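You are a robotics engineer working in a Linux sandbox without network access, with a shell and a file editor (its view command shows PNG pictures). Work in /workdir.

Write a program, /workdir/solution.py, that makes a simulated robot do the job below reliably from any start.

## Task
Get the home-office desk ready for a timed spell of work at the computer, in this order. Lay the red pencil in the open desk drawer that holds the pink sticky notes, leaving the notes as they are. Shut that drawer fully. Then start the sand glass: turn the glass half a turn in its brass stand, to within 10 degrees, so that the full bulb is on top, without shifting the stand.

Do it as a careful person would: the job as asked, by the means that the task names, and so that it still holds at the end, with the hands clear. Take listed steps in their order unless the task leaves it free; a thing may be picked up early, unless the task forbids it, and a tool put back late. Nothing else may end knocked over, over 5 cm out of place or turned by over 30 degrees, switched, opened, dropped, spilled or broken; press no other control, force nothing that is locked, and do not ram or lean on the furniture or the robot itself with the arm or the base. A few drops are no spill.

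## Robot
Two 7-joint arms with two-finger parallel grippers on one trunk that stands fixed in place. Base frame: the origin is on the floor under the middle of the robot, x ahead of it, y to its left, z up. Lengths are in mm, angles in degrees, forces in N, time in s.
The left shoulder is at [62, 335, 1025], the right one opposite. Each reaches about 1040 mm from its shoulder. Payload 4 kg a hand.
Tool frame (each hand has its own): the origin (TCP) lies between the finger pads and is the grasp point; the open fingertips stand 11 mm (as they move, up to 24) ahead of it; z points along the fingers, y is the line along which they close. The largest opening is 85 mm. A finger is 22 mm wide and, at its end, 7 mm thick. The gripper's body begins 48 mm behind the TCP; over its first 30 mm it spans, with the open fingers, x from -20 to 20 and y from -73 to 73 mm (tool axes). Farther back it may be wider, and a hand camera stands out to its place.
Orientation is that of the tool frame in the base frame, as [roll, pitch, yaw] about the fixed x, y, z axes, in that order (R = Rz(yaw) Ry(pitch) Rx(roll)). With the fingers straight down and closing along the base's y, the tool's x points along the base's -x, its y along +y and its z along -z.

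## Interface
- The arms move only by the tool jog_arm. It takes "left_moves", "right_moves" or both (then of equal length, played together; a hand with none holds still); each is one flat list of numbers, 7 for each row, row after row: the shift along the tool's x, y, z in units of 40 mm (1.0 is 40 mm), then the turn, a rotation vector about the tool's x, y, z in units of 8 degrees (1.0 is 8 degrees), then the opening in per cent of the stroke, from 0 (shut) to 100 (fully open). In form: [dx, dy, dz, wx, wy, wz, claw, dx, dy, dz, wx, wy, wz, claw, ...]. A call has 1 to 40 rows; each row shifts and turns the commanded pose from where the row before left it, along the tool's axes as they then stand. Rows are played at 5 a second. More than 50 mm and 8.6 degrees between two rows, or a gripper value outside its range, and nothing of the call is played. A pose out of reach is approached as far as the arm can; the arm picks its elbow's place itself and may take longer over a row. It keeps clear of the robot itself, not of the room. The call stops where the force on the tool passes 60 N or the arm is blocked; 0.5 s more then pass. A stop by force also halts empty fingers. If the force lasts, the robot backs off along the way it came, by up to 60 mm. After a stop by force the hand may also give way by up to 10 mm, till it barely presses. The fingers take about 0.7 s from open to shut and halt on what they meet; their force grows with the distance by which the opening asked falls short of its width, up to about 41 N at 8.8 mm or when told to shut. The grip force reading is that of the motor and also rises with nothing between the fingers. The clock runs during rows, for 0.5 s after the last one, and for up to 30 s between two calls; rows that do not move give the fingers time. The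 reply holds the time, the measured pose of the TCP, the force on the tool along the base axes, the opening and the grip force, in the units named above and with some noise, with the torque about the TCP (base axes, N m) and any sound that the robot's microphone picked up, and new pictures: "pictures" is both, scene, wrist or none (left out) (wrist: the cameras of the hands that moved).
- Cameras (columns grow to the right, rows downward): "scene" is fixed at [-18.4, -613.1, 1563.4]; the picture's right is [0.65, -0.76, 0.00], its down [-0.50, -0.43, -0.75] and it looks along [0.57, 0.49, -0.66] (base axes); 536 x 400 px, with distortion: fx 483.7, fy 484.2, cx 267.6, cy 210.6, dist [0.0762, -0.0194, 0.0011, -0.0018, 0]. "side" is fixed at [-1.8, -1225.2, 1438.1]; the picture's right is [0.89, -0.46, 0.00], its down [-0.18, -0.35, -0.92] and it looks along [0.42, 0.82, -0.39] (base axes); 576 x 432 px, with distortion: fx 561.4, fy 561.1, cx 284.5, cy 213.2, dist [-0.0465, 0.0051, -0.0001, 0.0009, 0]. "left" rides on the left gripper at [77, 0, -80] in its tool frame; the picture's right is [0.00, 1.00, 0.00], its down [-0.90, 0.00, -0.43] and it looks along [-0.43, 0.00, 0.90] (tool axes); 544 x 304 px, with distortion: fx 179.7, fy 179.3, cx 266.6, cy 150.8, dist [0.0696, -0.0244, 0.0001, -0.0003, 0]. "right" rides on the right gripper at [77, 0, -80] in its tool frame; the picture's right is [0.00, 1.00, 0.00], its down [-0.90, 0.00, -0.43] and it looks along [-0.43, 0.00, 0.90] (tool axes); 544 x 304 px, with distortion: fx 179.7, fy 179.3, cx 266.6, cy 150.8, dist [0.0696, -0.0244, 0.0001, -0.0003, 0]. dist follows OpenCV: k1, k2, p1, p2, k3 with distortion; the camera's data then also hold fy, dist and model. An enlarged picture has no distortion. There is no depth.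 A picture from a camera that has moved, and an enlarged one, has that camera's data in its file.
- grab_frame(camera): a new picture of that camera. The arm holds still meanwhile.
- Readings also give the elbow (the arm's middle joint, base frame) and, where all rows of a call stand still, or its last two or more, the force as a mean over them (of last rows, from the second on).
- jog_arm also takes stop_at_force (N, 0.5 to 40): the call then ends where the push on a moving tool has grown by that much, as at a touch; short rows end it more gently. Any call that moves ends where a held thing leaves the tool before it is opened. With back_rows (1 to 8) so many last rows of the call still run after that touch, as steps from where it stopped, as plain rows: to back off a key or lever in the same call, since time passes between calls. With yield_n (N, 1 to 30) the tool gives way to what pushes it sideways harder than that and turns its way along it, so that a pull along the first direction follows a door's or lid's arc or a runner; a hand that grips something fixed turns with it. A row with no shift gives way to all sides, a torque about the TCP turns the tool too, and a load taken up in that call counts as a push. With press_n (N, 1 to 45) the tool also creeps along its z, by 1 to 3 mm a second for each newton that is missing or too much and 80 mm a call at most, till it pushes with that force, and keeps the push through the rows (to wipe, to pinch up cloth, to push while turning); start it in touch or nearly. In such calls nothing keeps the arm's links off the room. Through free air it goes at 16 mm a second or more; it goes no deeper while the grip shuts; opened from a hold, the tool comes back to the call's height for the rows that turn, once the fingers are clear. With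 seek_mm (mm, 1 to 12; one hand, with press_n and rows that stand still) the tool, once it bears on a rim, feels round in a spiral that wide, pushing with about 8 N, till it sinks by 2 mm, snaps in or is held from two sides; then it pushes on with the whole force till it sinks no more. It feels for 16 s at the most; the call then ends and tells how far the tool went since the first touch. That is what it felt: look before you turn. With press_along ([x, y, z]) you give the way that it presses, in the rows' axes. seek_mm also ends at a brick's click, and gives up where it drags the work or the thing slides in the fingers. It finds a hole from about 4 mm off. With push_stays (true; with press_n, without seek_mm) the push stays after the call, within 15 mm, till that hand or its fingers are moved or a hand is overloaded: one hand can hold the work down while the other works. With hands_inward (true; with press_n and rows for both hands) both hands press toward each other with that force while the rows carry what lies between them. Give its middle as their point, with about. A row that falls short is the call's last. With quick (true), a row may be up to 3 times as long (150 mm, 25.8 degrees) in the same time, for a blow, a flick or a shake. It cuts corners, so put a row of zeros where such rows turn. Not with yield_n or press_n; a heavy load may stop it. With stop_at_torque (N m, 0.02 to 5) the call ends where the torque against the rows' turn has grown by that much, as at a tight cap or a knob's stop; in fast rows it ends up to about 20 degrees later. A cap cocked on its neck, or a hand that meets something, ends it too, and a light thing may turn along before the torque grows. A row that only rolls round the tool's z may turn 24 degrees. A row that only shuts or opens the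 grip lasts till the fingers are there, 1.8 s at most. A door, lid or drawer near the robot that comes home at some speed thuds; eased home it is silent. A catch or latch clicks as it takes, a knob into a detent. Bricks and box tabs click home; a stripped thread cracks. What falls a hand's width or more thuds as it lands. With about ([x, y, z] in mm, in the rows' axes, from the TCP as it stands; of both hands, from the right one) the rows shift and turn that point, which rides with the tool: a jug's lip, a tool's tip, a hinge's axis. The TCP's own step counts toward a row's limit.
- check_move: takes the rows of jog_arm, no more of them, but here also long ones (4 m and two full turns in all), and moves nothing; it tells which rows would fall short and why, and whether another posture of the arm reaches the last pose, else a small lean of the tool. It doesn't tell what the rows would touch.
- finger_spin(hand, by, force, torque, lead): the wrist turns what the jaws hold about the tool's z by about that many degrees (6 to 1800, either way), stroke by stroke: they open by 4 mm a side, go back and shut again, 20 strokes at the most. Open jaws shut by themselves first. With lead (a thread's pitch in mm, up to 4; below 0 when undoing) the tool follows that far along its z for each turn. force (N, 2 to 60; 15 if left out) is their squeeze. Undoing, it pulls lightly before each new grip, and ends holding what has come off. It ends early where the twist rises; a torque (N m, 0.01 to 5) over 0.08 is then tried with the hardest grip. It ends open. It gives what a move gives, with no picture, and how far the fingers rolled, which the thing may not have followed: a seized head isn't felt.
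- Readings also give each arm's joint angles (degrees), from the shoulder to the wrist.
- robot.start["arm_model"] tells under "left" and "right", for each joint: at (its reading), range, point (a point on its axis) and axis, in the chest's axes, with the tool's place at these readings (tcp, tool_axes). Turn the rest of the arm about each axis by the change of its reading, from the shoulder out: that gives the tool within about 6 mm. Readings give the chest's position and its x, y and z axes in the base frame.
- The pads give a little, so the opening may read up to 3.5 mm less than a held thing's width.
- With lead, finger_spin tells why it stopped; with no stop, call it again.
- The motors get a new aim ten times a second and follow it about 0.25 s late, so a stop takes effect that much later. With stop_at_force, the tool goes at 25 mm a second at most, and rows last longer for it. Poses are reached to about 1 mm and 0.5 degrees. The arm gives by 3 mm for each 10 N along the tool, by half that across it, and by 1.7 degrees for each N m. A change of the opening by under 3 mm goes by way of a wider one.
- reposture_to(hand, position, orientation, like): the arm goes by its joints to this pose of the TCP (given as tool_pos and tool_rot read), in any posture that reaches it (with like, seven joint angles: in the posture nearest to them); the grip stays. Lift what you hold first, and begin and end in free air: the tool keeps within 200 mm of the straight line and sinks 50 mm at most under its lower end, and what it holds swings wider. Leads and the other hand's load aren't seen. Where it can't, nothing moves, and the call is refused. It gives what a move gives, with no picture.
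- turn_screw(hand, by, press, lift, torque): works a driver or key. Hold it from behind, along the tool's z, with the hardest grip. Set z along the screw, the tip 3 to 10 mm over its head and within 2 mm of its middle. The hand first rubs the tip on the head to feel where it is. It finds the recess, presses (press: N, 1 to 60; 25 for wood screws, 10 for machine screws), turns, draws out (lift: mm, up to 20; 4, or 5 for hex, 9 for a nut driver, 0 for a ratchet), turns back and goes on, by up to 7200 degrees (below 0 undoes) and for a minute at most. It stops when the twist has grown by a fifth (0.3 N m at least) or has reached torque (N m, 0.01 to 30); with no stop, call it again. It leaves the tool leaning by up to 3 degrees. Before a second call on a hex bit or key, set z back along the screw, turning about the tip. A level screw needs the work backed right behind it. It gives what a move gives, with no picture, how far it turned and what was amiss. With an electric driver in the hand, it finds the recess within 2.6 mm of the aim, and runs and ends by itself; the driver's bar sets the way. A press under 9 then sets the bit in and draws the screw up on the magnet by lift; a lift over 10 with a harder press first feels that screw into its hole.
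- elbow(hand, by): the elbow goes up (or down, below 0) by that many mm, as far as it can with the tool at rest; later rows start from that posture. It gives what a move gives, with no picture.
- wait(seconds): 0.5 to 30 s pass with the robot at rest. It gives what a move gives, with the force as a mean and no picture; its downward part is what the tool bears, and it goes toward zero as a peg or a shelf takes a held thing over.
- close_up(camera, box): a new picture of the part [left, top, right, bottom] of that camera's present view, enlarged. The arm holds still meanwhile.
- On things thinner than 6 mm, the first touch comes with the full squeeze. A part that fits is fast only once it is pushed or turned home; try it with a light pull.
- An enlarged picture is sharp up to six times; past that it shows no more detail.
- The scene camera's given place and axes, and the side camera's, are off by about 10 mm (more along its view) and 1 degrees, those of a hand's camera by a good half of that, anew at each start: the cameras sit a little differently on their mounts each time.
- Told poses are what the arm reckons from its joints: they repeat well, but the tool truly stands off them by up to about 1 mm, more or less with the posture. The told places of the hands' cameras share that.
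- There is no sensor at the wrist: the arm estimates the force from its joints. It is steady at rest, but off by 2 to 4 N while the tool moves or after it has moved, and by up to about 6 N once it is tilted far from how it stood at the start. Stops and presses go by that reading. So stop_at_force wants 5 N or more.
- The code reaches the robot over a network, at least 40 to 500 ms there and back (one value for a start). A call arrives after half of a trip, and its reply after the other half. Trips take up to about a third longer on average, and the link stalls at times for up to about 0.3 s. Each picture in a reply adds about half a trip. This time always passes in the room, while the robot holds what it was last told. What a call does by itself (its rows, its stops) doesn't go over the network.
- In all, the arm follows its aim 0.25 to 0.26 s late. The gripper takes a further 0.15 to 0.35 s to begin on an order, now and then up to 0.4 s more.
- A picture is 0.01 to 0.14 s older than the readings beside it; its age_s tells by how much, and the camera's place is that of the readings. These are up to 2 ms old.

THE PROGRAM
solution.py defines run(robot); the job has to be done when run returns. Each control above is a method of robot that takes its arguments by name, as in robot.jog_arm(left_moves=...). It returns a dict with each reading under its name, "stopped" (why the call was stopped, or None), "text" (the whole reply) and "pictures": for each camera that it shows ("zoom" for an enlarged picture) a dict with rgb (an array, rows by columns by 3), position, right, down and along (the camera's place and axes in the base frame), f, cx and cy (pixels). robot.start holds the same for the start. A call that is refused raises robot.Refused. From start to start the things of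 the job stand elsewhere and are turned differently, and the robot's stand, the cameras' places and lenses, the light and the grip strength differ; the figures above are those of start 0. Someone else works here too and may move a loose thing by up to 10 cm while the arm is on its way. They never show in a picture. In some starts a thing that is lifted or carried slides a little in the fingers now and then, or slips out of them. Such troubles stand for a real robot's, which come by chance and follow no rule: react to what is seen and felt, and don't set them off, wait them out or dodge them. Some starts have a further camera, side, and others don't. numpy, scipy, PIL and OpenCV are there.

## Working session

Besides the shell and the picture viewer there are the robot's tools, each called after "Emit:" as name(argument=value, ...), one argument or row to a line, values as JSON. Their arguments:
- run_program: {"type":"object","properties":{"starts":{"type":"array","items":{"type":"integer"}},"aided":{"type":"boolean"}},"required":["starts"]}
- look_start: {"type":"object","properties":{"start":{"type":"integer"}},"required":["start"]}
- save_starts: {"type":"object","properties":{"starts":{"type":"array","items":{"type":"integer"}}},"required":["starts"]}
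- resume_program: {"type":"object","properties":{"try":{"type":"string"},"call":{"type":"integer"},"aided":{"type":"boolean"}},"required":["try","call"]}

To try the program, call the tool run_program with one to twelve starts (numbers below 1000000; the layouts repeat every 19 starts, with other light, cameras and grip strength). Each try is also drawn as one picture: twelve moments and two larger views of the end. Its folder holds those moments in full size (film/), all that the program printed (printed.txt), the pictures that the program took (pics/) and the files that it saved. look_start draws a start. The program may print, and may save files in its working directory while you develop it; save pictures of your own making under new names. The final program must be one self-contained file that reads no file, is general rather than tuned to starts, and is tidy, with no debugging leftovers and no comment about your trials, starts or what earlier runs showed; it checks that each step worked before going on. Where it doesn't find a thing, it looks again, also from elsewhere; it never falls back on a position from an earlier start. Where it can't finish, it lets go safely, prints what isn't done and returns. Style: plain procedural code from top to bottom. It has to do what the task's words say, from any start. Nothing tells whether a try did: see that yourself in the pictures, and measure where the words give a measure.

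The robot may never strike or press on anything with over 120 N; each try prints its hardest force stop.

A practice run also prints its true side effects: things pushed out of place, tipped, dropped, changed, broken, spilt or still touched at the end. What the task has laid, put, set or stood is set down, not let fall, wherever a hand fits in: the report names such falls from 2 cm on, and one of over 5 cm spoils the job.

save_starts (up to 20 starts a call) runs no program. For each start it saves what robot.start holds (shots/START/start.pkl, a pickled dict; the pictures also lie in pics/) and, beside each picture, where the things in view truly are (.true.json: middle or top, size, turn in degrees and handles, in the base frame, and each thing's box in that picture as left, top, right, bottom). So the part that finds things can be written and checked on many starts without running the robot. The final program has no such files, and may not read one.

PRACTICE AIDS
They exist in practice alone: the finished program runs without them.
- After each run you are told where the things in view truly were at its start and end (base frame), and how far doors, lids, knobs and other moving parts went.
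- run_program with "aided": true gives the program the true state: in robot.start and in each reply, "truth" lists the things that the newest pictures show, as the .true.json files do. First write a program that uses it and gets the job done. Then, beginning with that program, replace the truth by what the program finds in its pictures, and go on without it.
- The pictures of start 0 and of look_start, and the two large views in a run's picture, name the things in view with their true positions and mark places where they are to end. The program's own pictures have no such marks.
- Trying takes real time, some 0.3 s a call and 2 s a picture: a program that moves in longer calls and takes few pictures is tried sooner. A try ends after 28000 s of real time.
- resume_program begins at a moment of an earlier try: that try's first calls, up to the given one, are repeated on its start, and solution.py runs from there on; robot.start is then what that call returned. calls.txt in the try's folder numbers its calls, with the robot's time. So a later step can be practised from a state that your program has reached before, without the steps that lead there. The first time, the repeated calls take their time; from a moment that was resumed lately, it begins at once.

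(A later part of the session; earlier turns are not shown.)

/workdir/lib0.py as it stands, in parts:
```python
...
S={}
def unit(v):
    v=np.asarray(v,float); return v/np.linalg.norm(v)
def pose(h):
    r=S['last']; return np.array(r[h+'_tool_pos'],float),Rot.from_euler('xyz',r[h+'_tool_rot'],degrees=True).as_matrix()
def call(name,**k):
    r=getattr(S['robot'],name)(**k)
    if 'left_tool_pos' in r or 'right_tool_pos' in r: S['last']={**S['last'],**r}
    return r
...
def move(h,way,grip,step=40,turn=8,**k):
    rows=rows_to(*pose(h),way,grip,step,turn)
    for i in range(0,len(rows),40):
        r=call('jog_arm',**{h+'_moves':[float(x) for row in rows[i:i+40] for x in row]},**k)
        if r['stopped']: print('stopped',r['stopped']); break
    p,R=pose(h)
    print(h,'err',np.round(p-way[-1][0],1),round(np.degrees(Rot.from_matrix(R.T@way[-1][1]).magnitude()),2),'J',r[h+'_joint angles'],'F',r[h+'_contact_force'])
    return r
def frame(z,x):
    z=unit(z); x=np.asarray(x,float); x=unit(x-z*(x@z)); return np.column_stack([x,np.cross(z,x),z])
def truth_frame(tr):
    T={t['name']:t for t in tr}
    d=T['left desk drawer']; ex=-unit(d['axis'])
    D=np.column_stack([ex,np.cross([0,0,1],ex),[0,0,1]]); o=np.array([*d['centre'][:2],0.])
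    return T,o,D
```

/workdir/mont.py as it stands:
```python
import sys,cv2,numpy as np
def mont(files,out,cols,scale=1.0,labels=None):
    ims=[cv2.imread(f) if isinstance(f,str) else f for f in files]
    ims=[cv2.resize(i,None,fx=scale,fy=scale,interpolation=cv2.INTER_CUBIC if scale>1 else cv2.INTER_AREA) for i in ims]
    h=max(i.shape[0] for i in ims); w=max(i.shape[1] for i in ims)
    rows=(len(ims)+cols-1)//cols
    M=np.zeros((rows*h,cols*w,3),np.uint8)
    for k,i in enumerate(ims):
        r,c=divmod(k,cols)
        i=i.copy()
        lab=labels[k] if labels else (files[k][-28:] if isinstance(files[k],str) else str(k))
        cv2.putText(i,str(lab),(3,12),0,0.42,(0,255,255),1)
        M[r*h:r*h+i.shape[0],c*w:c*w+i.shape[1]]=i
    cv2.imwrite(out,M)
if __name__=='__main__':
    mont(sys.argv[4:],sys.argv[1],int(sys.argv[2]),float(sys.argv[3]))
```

View /workdir/v/a.png

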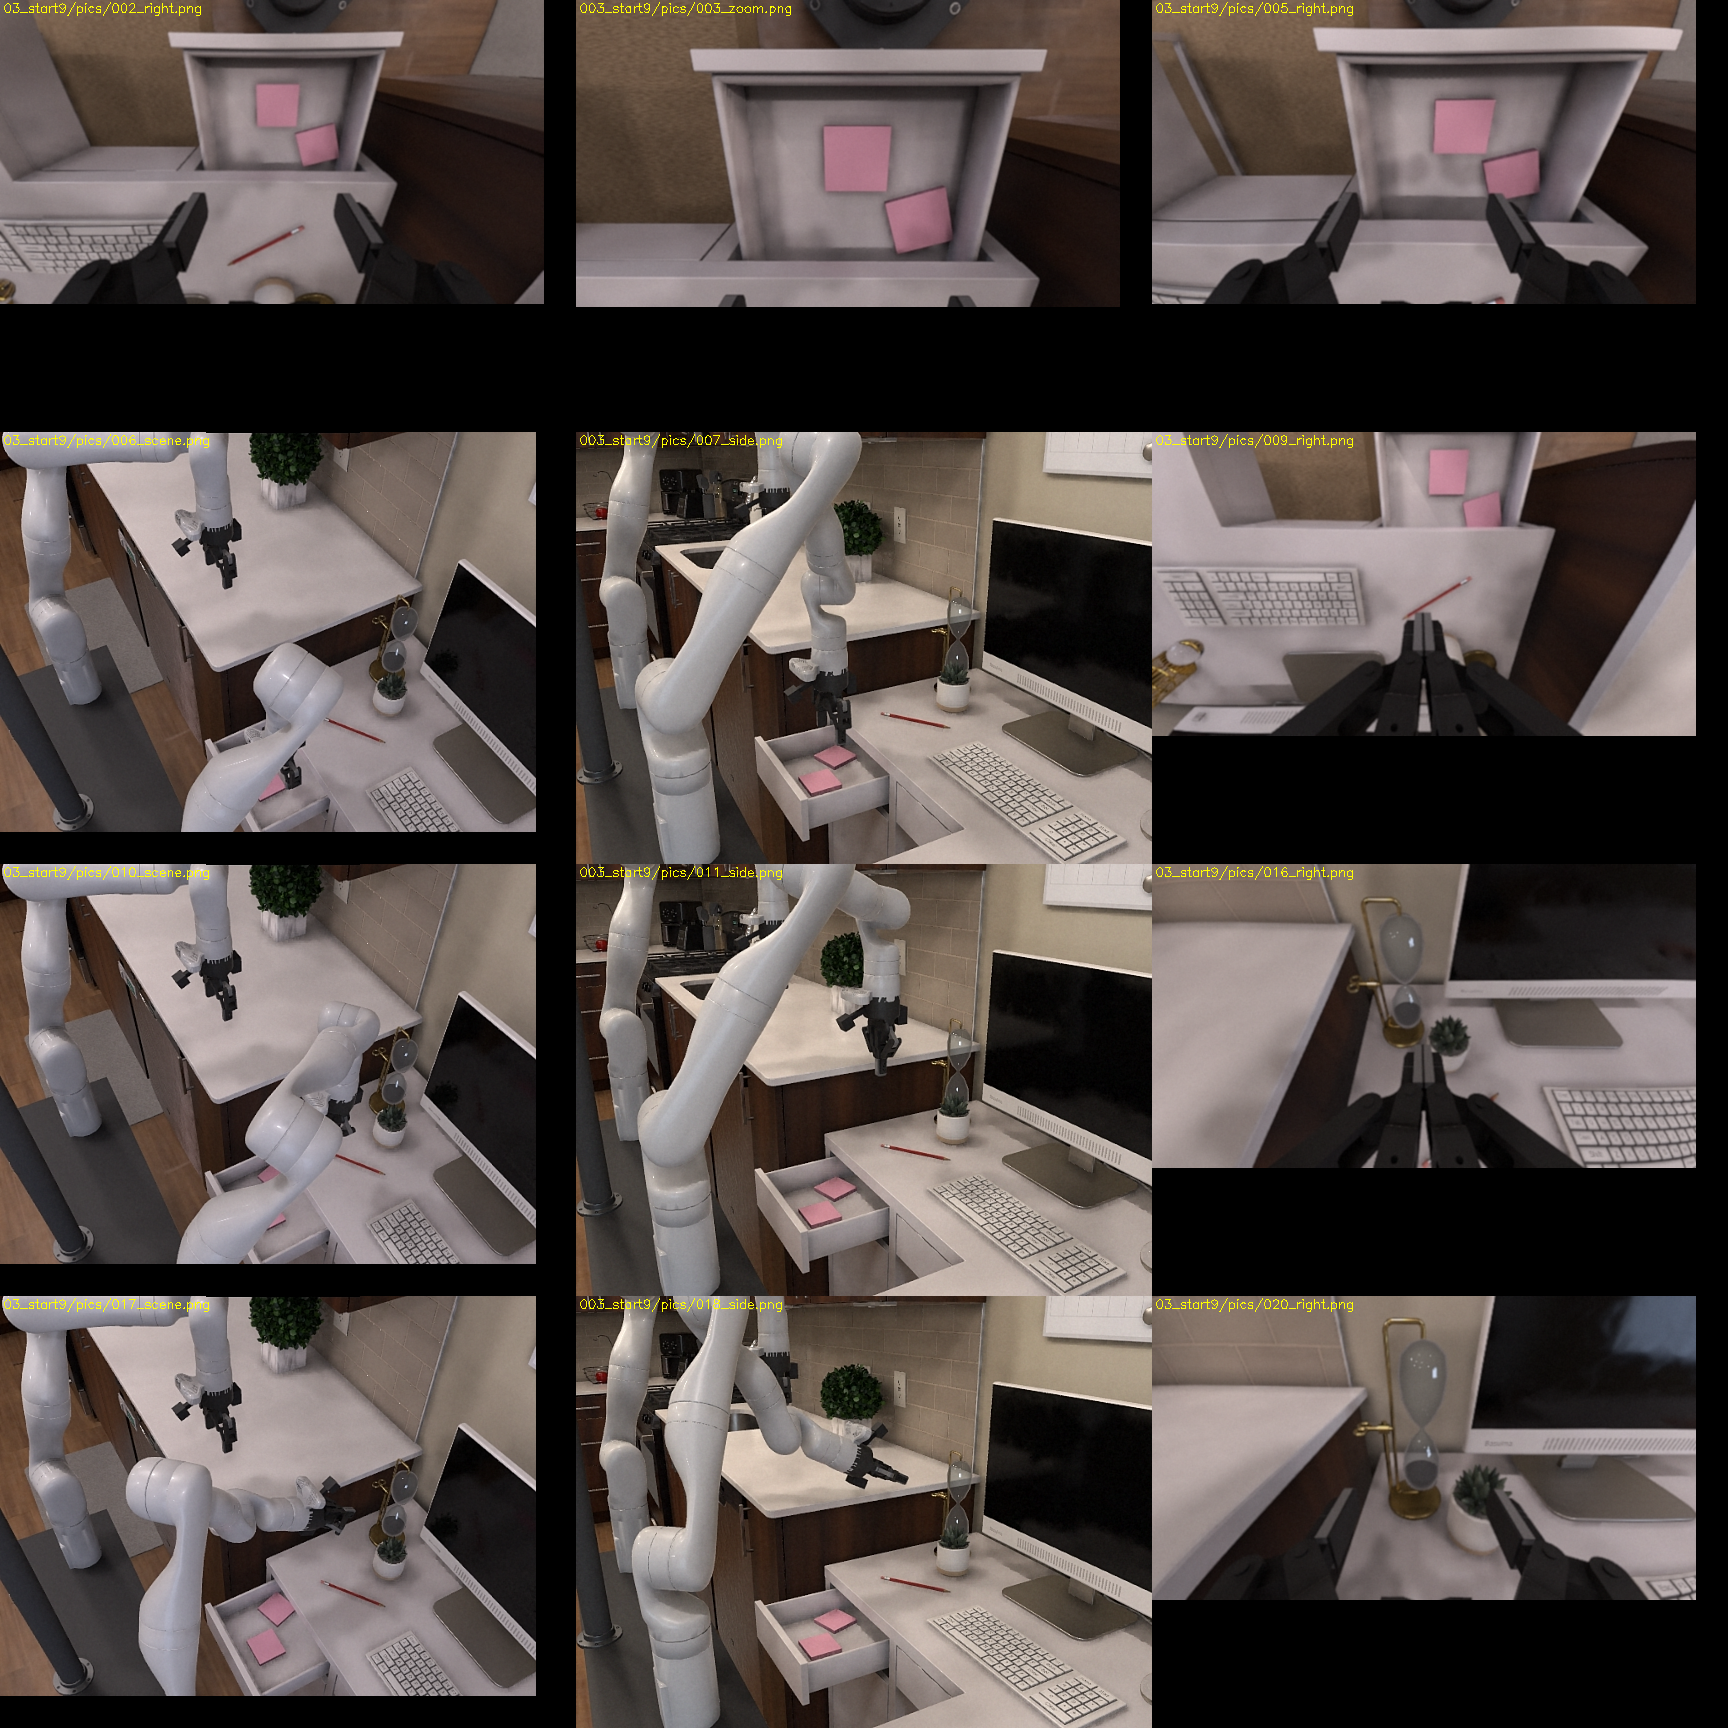

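View /workdir/v/b.png

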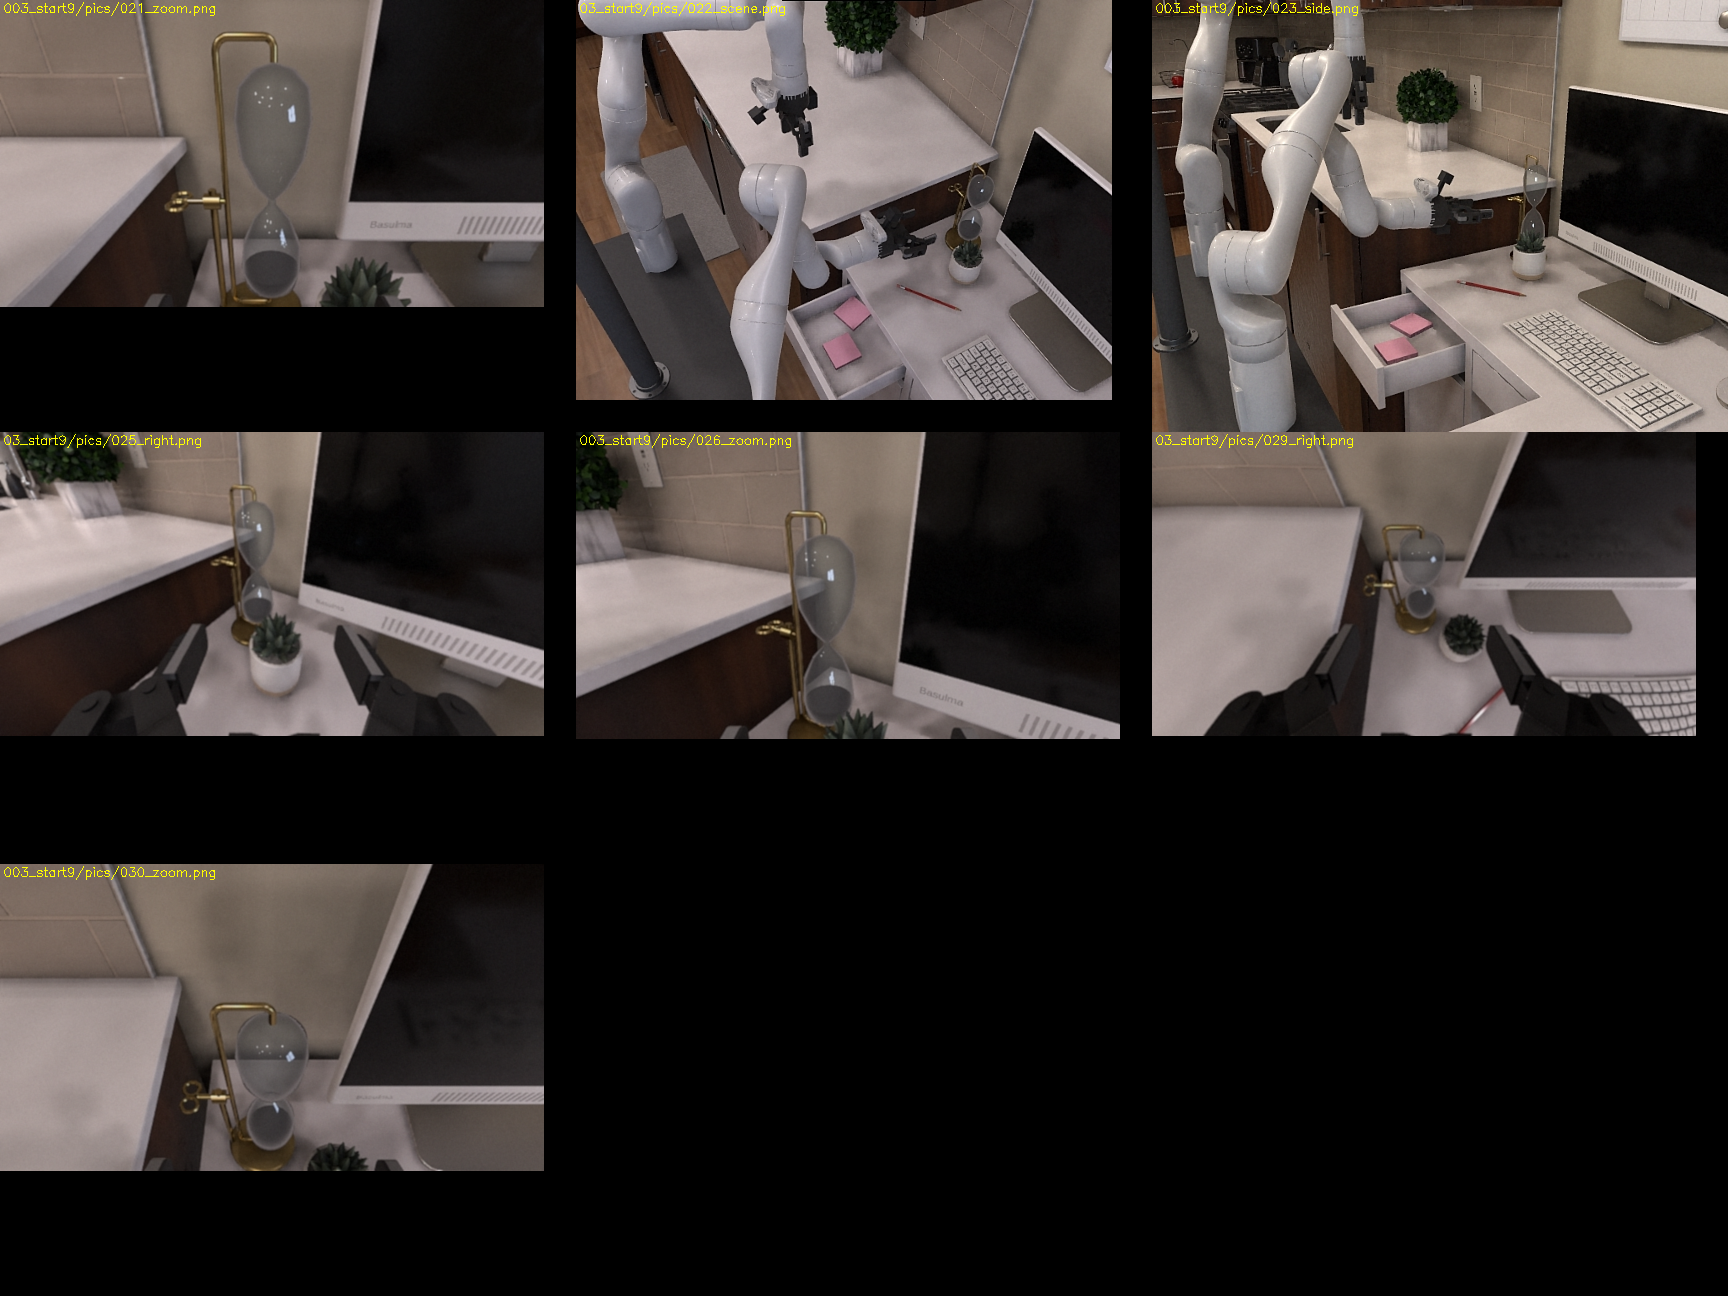

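```bash
cd /workdir; cat > geo.py <<'E'
import json,numpy as np,cv2
def load(f):
    c=json.load(open(f.replace('.png','.json'))); c={k:(np.array(v) if isinstance(v,list) else v) for k,v in c.items()}
    c['rgb']=cv2.imread(f)[:,:,::-1].copy(); return c
def KD(c): return np.array([[c['f'],0,c['cx']],[0,c.get('fy',c['f']),c['cy']],[0,0,1.]]),np.array(c.get('dist',np.zeros(5)),float)
def RC(c): return np.column_stack([c['right'],c['down'],c['along']])
def ray(c,uv):
    K,d=KD(c); n=cv2.undistortPoints(np.array(uv,float).reshape(-1,1,2),K,d).reshape(-1,2)
    return np.c_[n,np.ones(len(n))]@RC(c).T
def proj(c,P):
    K,d=KD(c); q=(np.array(P,float).reshape(-1,3)-c['position'])@RC(c)
    return cv2.projectPoints(q,np.zeros(3),np.zeros(3),K,d)[0].reshape(-1,2)
def hit(c,uv,ax,val):
    r=ray(c,uv); t=(val-c['position'][ax])/r[:,ax]; return c['position']+r*t[:,None]
def tri(obs):
    A=np.zeros((3,3));b=np.zeros(3)
    for c,uv in obs:
        r=ray(c,uv)[0]; r/=np.linalg.norm(r); M=np.eye(3)-np.outer(r,r); A+=M;b+=M@c['position']
    return np.linalg.solve(A,b)
E
python3 -c "
from geo import *
np.set_printoptions(precision=1,suppress=True)
P='runs/003_start9/pics/'
o=np.array([455,-96,0])
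z21=load(P+'021_zoom.png');z26=load(P+'026_zoom.png');z30=load(P+'030_zoom.png')
g=np.array([822,-22,0])
print(hit(z21,[(216,40),(273,40),(272,200),(165,203),(224,202),(273,63),(237,105),(310,105),(272,298),(245,270),(299,270),(215,200)],0,822)-g)
print('neck',tri([(z21,(272,200)),(z26,(826-576,642-432)),(z30,(271,1097-864))])-o)
print('counter corner',tri([(z21,(183,138)),(z26,(822-576,579-432)),(z30,(179,979-864))])-o)
print('monitor corner',tri([(z21,(338,238)),(z26,(893-576,694-432)),(z30,(327,1103-864))])-o)
r2=load(P+'002_right.png');z3=load(P+'003_zoom.png');r5=load(P+'005_right.png');r9=load(P+'009_right.png')
print(hit(z3,[(730-576,261),(1039-576,280)],2,750)-o)
print(hit(r9,[(1225-1152,527-432),(1553-1152,526-432),(1508-1152,690-432)],2,750)-o)
print('front corner R',tri([(z3,(691-576,50)),(r5,(1314-1152,29))])-o, tri([(z3,(693-576,70)),(r5,(1317-1152,51))])-o)
print('front corner L',tri([(z3,(1047-576,50)),(r5,(1683-1152,30))])-o)
print('note',tri([(z3,(824-576,125)),(r5,(1436-1152,100)),(r9,(1430-1152,450-432))])-o)
print(hit(z3,[(824-576,125),(891-576,126),(887-576,191),(825-576,191),(885-576,201),(946-576,187),(951-576,240),(898-576,253)],2,646)-o)
"
python3 mont.py v/a.png 2 1.7 runs/003_start9/pics/{003_zoom,005_right}.png runs/003_start9/pics/{007_side,018_side}.png
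```

```text
[[   0.    34.9 1016.4]
 [   0.    -5.5 1016.4]
 [   0.    -6.1  891.7]
 [   0.    94.7  888.5]
 [   0.    39.   889.6]
 [   0.    -5.7 1002.4]
 [   0.    22.3  973.9]
 [   0.   -35.2  973.9]
 [   0.    -7.5  765.9]
 [   0.    22.4  807.8]
 [   0.   -36.5  807.8]
 [   0.    47.3  891.7]]
neck [364.2  67.6 893.6]
counter corner [533.5 189.2 909.9]
monitor corner [387.7  -6.4 836. ]
[[  15.4 -124.3  750. ]
 [  37.6  176.7  750. ]]
[[  35.4 -388.8  750. ]
 [  32.5  172.   750. ]
 [ 469.6  186.3  750. ]]
front corner R [-158.2 -134.3  724.1] [-143.9 -129.5  737.3]
front corner L [-160.4  149.2  709. ]
note [-95.8 -37.4 640.3]
[[-96.9 -37.2 646. ]
 [-95.8  37.4 646. ]
 [-20.5  38.3 646. ]
 [-20.6 -37.8 646. ]
 [ -7.5  36.8 646. ]
 [-25.6 110.1 646. ]
 [ 47.5 128.5 646. ]
 [ 67.4  59.7 646. ]]
```

View /workdir/v/a.png

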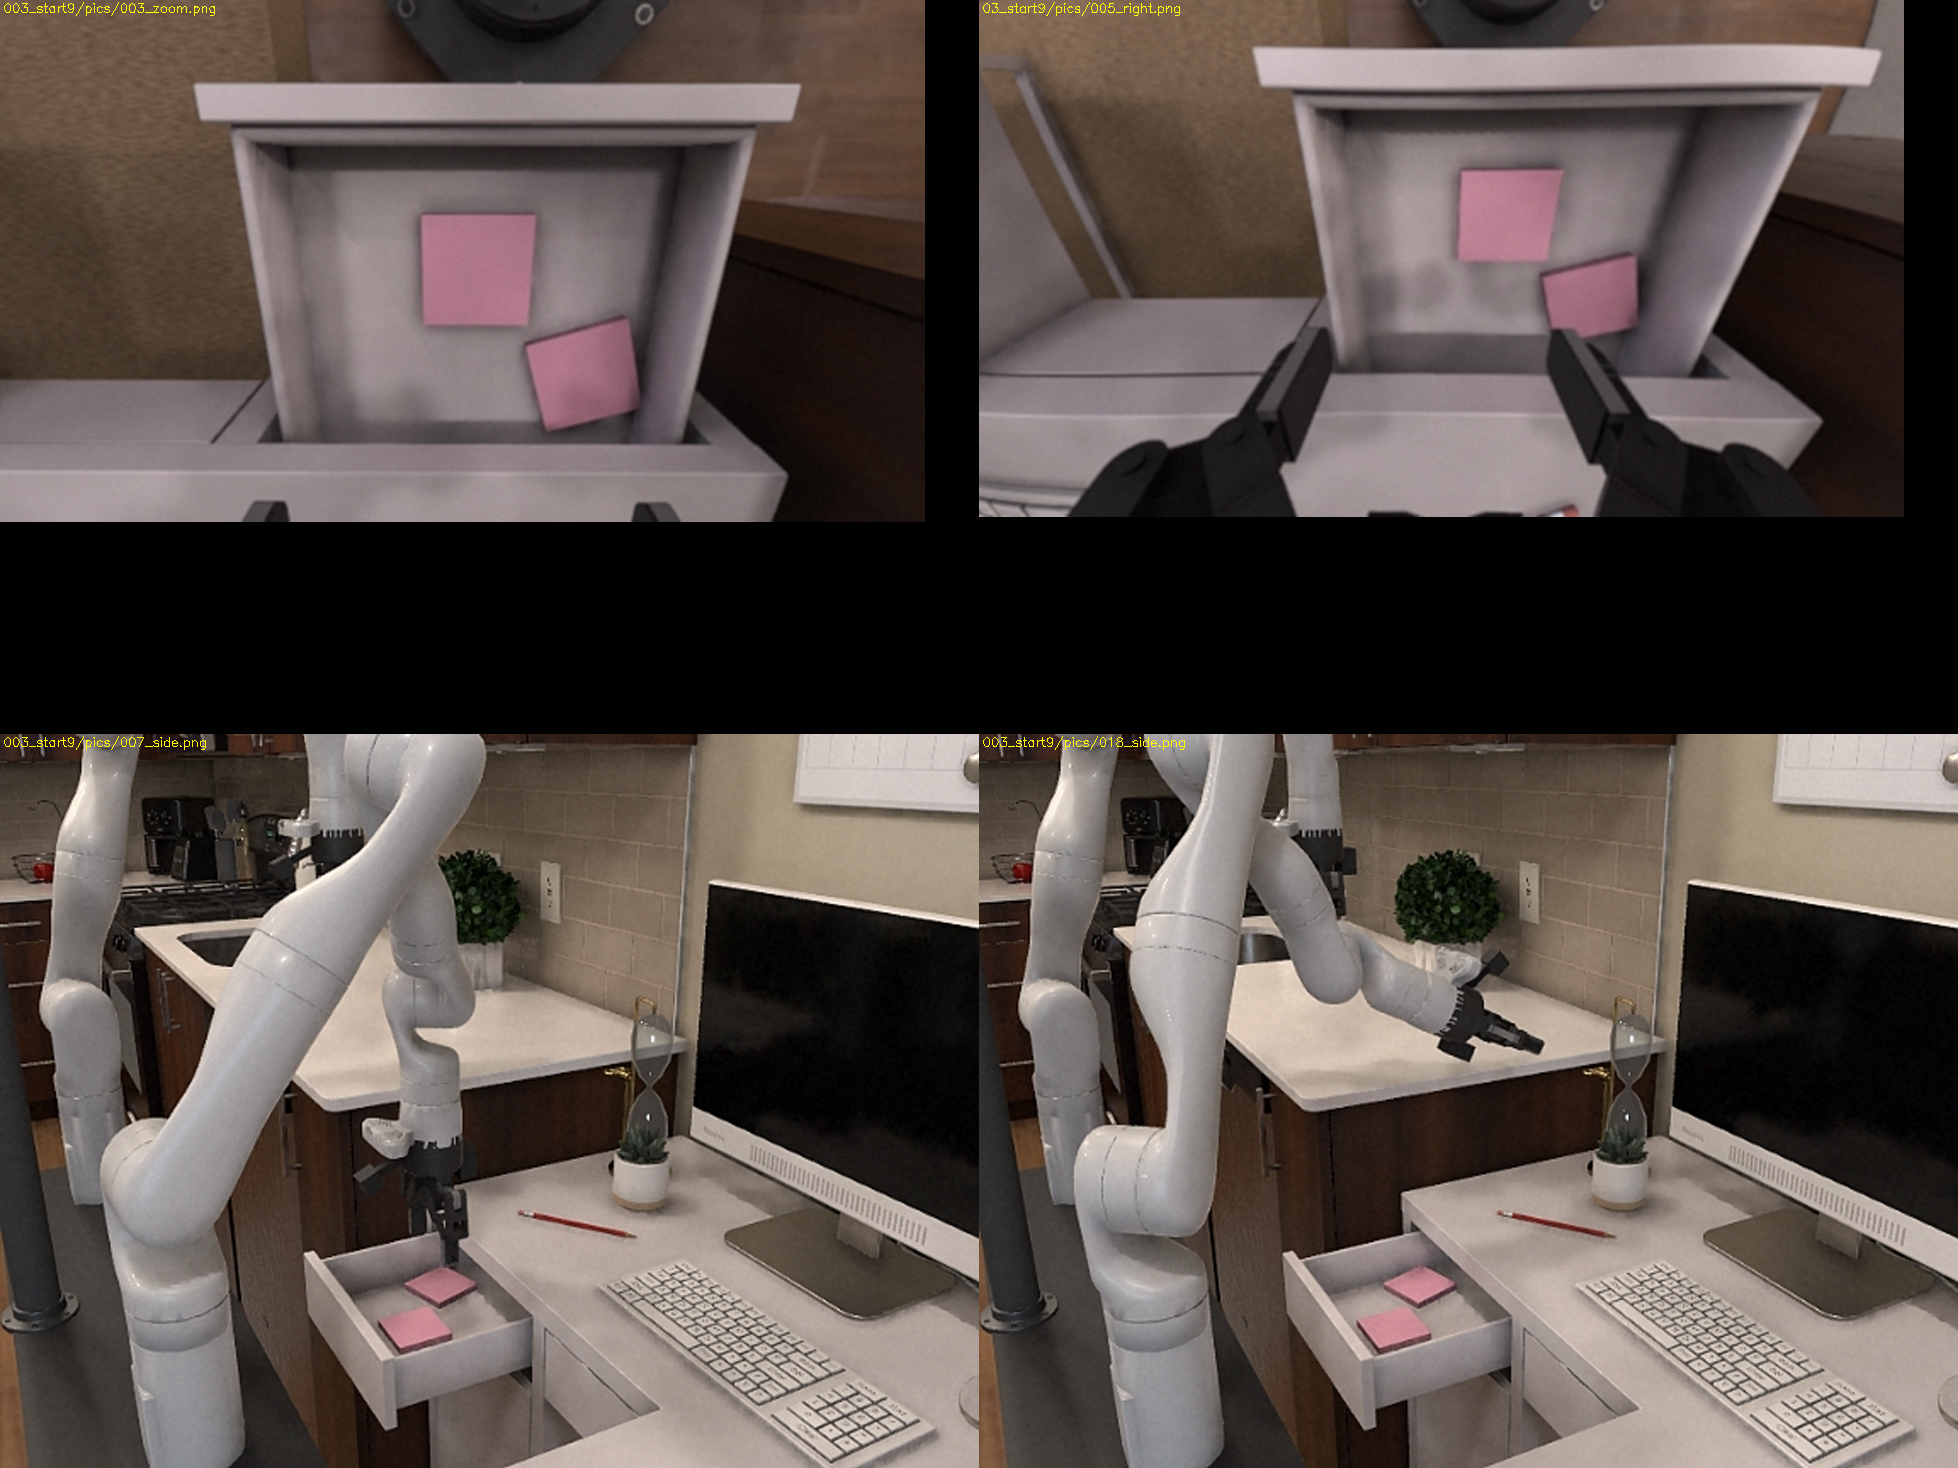

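```bash
cd /workdir; cat lib0.py > solution.py; cat >> solution.py <<'E'
def run(robot):
    S['robot']=robot; S['last']=robot.start
    T,o,D=truth_frame(robot.start['truth'])
    W=lambda *p:o+D@np.array(p,float)
    g=D.T@(np.array(T['sand glass frame']['centre'])-o)
    h='right'
    c=robot.start['pictures']['side']
    def zoom(P,r=55):
        d=P-c['position']; u=c['cx']+c['f']*(d@c['right'])/(d@c['along']); v=c['cy']+c['f']*(d@c['down'])/(d@c['along'])
        r_=call('close_up',camera='side',box=[int(u-r*1.33),int(v-r),int(u+r*1.33),int(v+r)]); return r_
    P=W(-20,-150,950)
    al=unit(P-c['position'])
    for i,x in enumerate((-c['right'],-al)):
        R=frame(np.cross(al,c['right']),x)
        call('reposture_to',hand=h,position=[float(x) for x in P],orientation=[float(x) for x in Rot.from_matrix(R).as_euler('xyz',degrees=True)])
        for gr in (100,30,0):
            move(h,[(P,R)],gr); zoom(P-R[:,2]*80,70); print('POSE',gr,pose(h)[0].tolist(),pose(h)[1].tolist())
    def Rp(p,yaw=0):
        p=np.radians(p); y=np.radians(yaw); return D@frame([np.cos(p)*np.cos(y),np.cos(p)*np.sin(y),-np.sin(p)],[0,0,1])
    R=Rp(30)
    r=call('reposture_to',hand=h,position=[float(x) for x in W(g[0]-250,g[1]-30,1080)],orientation=[float(x) for x in Rot.from_matrix(R).as_euler('xyz',degrees=True)])
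    def edge(x,y,z,R):   # lower edge of the shut fingertips at glass-relative x,y,z
        return (W(g[0]+x,g[1]+y,g[2]+z)-R@np.array([-11,0,24.]),R)
    def st(tag):
        r=zoom(W(*g)-[60,0,0],90); t={t['name']:t for t in r['truth']}
        print(tag,t['sand glass frame']['now'],t['sand glass frame']['pivot'],S['last'][h+'_contact_force'])
    # backward push test
    move(h,[edge(-50,0,80,Rp(20))],0); st('before')
    move(h,[edge(-30,0,80,Rp(20))],0,step=3); st('back push 1')
    move(h,[edge(-20,0,80,Rp(20))],0,step=3); st('back push 2')
    move(h,[edge(-50,20,150,R),edge(45,20,150,R),edge(45,20,113,R)],0,step=15); st('hooked')
    for a in range(0,100,15):
        s,cs=np.sin(np.radians(a)),np.cos(np.radians(a))
        b=np.array([-125*s,125*cs])+ 16*np.array([np.cos(np.radians(30)),-np.sin(np.radians(30))])+3*np.array([.5,.87])
        move(h,[edge(b[0],20,b[1],R)],0,step=5); st(f'arc {a}')
    call('wait',seconds=3); st('wait')
E
```

```text
(no output)
```

Emit:
run_program(
  starts=[9],
  aided=true,
)

```text
start 9: the program ran to its end; ended at 56 s after 39 calls; force stops 0; side effects: none; picture: runs/004_start9/film.png
truly, at the start (base frame, mm): pencil middle [627.0, -124.0, 754.0], turned -54.0 degrees; left desk drawer floor top [455.0, -96.0, 637.0], turned -90.0 degrees; left desk drawer middle [455.0, -96.0, 656.0], slid to 200.0 (shut 0.0, open 320.0); sand glass frame middle [822.0, -22.0, 895.0], turned to 0.0 degrees (shut 0.0, open 180.0); ctrl key middle [574.0, -302.0, 761.0], slid to -0.0 (shut 0.0, open 2.0); alt key middle [574.0, -327.0, 761.0], slid to -0.0 (shut 0.0, open 2.0); shift key middle [594.0, -312.0, 761.0], slid to -0.0 (shut 0.0, open 2.0); caps key middle [615.0, -307.0, 761.0], slid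 to -0.0 (shut 0.0, open 2.0); z key middle [594.0, -344.0, 761.0], slid to -0.0 (shut 0.0, open 2.0); tab key middle [635.0, -305.0, 761.0], slid to -0.0 (shut 0.0, open 2.0); a key middle [615.0, -334.0, 761.0], slid to -0.0 (shut 0.0, open 2.0); x key middle [594.0, -363.0, 761.0], slid to -0.0 (shut 0.0, open 2.0); one key middle [656.0, -300.0, 761.0], slid to -0.0 (shut 0.0, open 2.0); q key middle [635.0, -329.0, 761.0], slid to -0.0 (shut 0.0, open 2.0); s key middle [615.0, -353.0, 761.0], slid to -0.0 (shut 0.0, open 2.0); space key middle [574.0, -392.0, 761.0], slid to -0.0 (shut 0.0, open 2.0)
truly, at the end (base frame, mm): pencil middle [627.0, -124.0, 754.0], turned -54.0 degrees; left desk drawer floor top [455.0, -96.0, 637.0], turned -90.0 degrees; left desk drawer middle [455.0, -96.0, 656.0], slid to 200.0 (shut 0.0, open 320.0); sand glass frame middle [822.0, -23.0, 895.0], turned to 89.2 degrees (shut 0.0, open 180.0); potted succulent middle [754.0, -103.0, 810.0], turned -90.0 degrees; sand glass middle [822.0, -12.0, 828.0], turned -89.0 degrees; one key middle [656.0, -300.0, 761.0], slid to -0.0 (shut 0.0, open 2.0); esc key middle [676.0, -305.0, 761.0], slid to -0.0 (shut 0.0, open 2.0); tab key middle [635.0, -305.0, 761.0], slid to -0.0 (shut 0.0, open 2.0); caps key middle [615.0, -307.0, 761.0], slid to -0.0 (shut 0.0, open 2.0); sticky notes middle [470.0, -15.0, 642.0], turned -73.0 degrees; two key middle [656.0, -319.0, 761.0], slid to -0.0 (shut 0.0, open 2.0); ctrl key middle [574.0, -302.0, 761.0], slid to -0.0 (shut 0.0, open 2.0); shift key middle [594.0, -312.0, 761.0], slid to -0.0 (shut 0.0, open 2.0); function one key middle [676.0, -329.0, 761.0], slid to -0.0 (shut 0.0, open 2.0); q key middle [635.0, -329.0, 761.0],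 slid to -0.0 (shut 0.0, open 2.0)
truly, parts that move: left desk drawer slides from 0 (shut) to 320 (open) mm: 200 at the start, 200 to 200 on the way, 200 at the end; sand glass frame turns from 0 (shut) to 180 (open) degrees: 0 at the start, 0 to 89.2 on the way, 89.2 at the end; ctrl key slides from 0 (shut) to 2 (open) mm: -0 at the start, -0 to -0 on the way, -0 at the end; alt key slides from 0 (shut) to 2 (open) mm: -0 at the start, -0 to -0 on the way, -0 at the end; shift key slides from 0 (shut) to 2 (open) mm: -0 at the start, -0 to -0 on the way, -0 at the end; caps key slides from 0 (shut) to 2 (open) mm: -0 at the start, -0 to -0 on the way, -0 at the end; z key slides from 0 (shut) to 2 (open) mm: -0 at the start, -0 to -0 on the way, -0 at the end; tab key slides from 0 (shut) to 2 (open) mm: -0 at the start, -0 to -0 on the way, -0 at the end
.8060881572590756, 0.48217958590769544, -0.34311037533212513], [0.3859060423243187, -0.011270648609434109, -0.9224692401253847]]
right err [0.8 0.3 0.1] 0.28 J [65.1, 45.2, 73.7, 93.8, -22.0, 81.0, -107.0] F [-0.6, 0.1, 1.0]
POSE 30 [435.8, -245.7, 950.1] [[-0.4416114720627884, -0.880174298806836, -0.173989975177974], [-0.8099727367264398, 0.4745167817894511, -0.34464182793164294], [0.3859060423243187, -0.011270648609434109, -0.9224692401253844]]
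right err [-0.2 -0.4  0.3] 0.4 J [64.7, 45.2, 73.6, 93.7, -22.1, 81.5, -107.1] F [-0.3, 0.2, 1.3]
POSE 0 [434.8, -246.4, 950.3] [[-0.4472553408120642, -0.8755873195781825, -0.18250892008057745], [-0.8068699936251602, 0.48303572669205486, -0.3400548487029894], [0.38590604232431863, -0.00483037606950007, -0.9225254435323771]]
right err [-0.5  0.2 -0.7] 0.16 J [74.1, 63.1, 70.4, 94.6, 31.4, -10.6, -90.8] F [-1.4, -1.6, -1.3]
before 0.0 [822.0, -24.0, 895.0] [-1.4, -1.6, -1.3]
right err [0.4 0.8 0.7] 0.18 J [70.9, 62.8, 68.1, 90.8, 32.1, -9.1, -90.2] F [-1.5, -1.5, -1.8]
back push 1 -0.0 [822.0, -24.0, 895.0] [-1.5, -1.5, -1.8]
right err [-0.5 -1.   0.5] 0.37 J [69.3, 62.6, 66.9, 89.1, 32.7, -8.1, -89.7] F [-2.6, -1.7, -0.6]
back push 2 -0.0 [828.0, -25.0, 897.0] [-2.6, -1.7, -0.6]
right err [ 1.  -0.1  0.6] 0.42 J [41.9, 51.2, 22.7, 60.9, 38.1, 22.0, -65.5] F [-2.1, -1.0, 0.1]
hooked 0.1 [822.0, -25.0, 895.0] [-2.1, -1.0, 0.1]
right err [ 0.   0.5 -0.1] 0.33 J [46.0, 47.7, 26.0, 67.6, 39.0, 20.3, -68.5] F [-0.6, -1.2, -1.3]
arc 0 4.1 [822.0, -25.0, 895.0] [-0.6, -1.2, -1.3]
right err [-0.1 -0.8 -0.5] 0.32 J [51.7, 45.4, 31.5, 75.1, 40.7, 17.4, -72.9] F [-0.7, -1.1, -0.8]
arc 15 17.5 [822.0, -25.0, 895.0] [-0.7, -1.1, -0.8]
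right err [ 0.8 -0.1  0.2] 0.32 J [58.7, 45.3, 39.2, 82.0, 42.0, 13.1, -78.7] F [-1.5, -1.4, -1.6]
arc 30 30.9 [822.0, -25.0, 895.0] [-1.5, -1.4, -1.6]
right err [-0.2  0.2 -0.4] 0.36 J [65.8, 47.3, 47.7, 88.7, 41.7, 7.3, -84.2] F [-1.5, -0.2, -0.7]
arc 45 45.7 [822.0, -25.0, 895.0] [-1.5, -0.2, -0.7]
right err [-0.2  0.8 -0. ] 0.32 J [70.2, 50.0, 52.3, 93.0, 40.3, 3.6, -86.8] F [-0.7, -1.3, -1.1]
arc 60 60.2 [822.0, -25.0, 895.0] [-0.7, -1.3, -1.1]
right err [-0.6 -0.2 -0.1] 0.33 J [74.3, 55.5, 58.1, 96.6, 37.0, -1.8, -89.4] F [-0.6, -1.1, -1.2]
arc 75 74.8 [822.0, -25.0, 895.0] [-0.6, -1.1, -1.2]
right err [ 0.7 -0.2 -0.3] 0.34 J [75.8, 61.1, 60.9, 98.1, 33.0, -6.2, -91.0] F [-1.7, -1.3, -1.3]
arc 90 89.2 [822.0, -25.0, 895.0] [-1.7, -1.3, -1.3]
wait 89.2 [822.0, -25.0, 895.0] [-1.7, -1.3, -1.4]
```

```bash
cd /workdir; ls runs/004_start9/pics/*zoom.png | head -20; python3 mont.py v/a.png 3 1 $(ls runs/004_start9/pics/*zoom.png | head -6);  python3 mont.py v/b.png 4 0.8 $(ls runs/004_start9/pics/*zoom.png | tail -n +7); grep POSE runs/004_start9/printed.txt | cut -c1-60
```

```text
runs/004_start9/pics/003_zoom.png
runs/004_start9/pics/005_zoom.png
runs/004_start9/pics/008_zoom.png
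runs/004_start9/pics/012_zoom.png
runs/004_start9/pics/014_zoom.png
runs/004_start9/pics/016_zoom.png
runs/004_start9/pics/020_zoom.png
runs/004_start9/pics/022_zoom.png
runs/004_start9/pics/025_zoom.png
runs/004_start9/pics/027_zoom.png
runs/004_start9/pics/030_zoom.png
runs/004_start9/pics/032_zoom.png
runs/004_start9/pics/034_zoom.png
runs/004_start9/pics/037_zoom.png
runs/004_start9/pics/039_zoom.png
runs/004_start9/pics/041_zoom.png
runs/004_start9/pics/044_zoom.png
runs/004_start9/pics/046_zoom.png
POSE 100 [435.4, -245.5, 950.2] [[-0.887803215182771, 0.4266
POSE 30 [434.6, -246.1, 950.4] [[-0.8910051671081701, 0.4172
POSE 0 [435.5, -246.1, 950.0] [[-0.8886158792138495, 0.42252
POSE 100 [434.2, -246.3, 950.0] [[-0.4486629126908637, -0.87
POSE 30 [435.8, -245.7, 950.1] [[-0.4416114720627884, -0.880
POSE 0 [434.8, -246.4, 950.3] [[-0.4472553408120642, -0.8755
```

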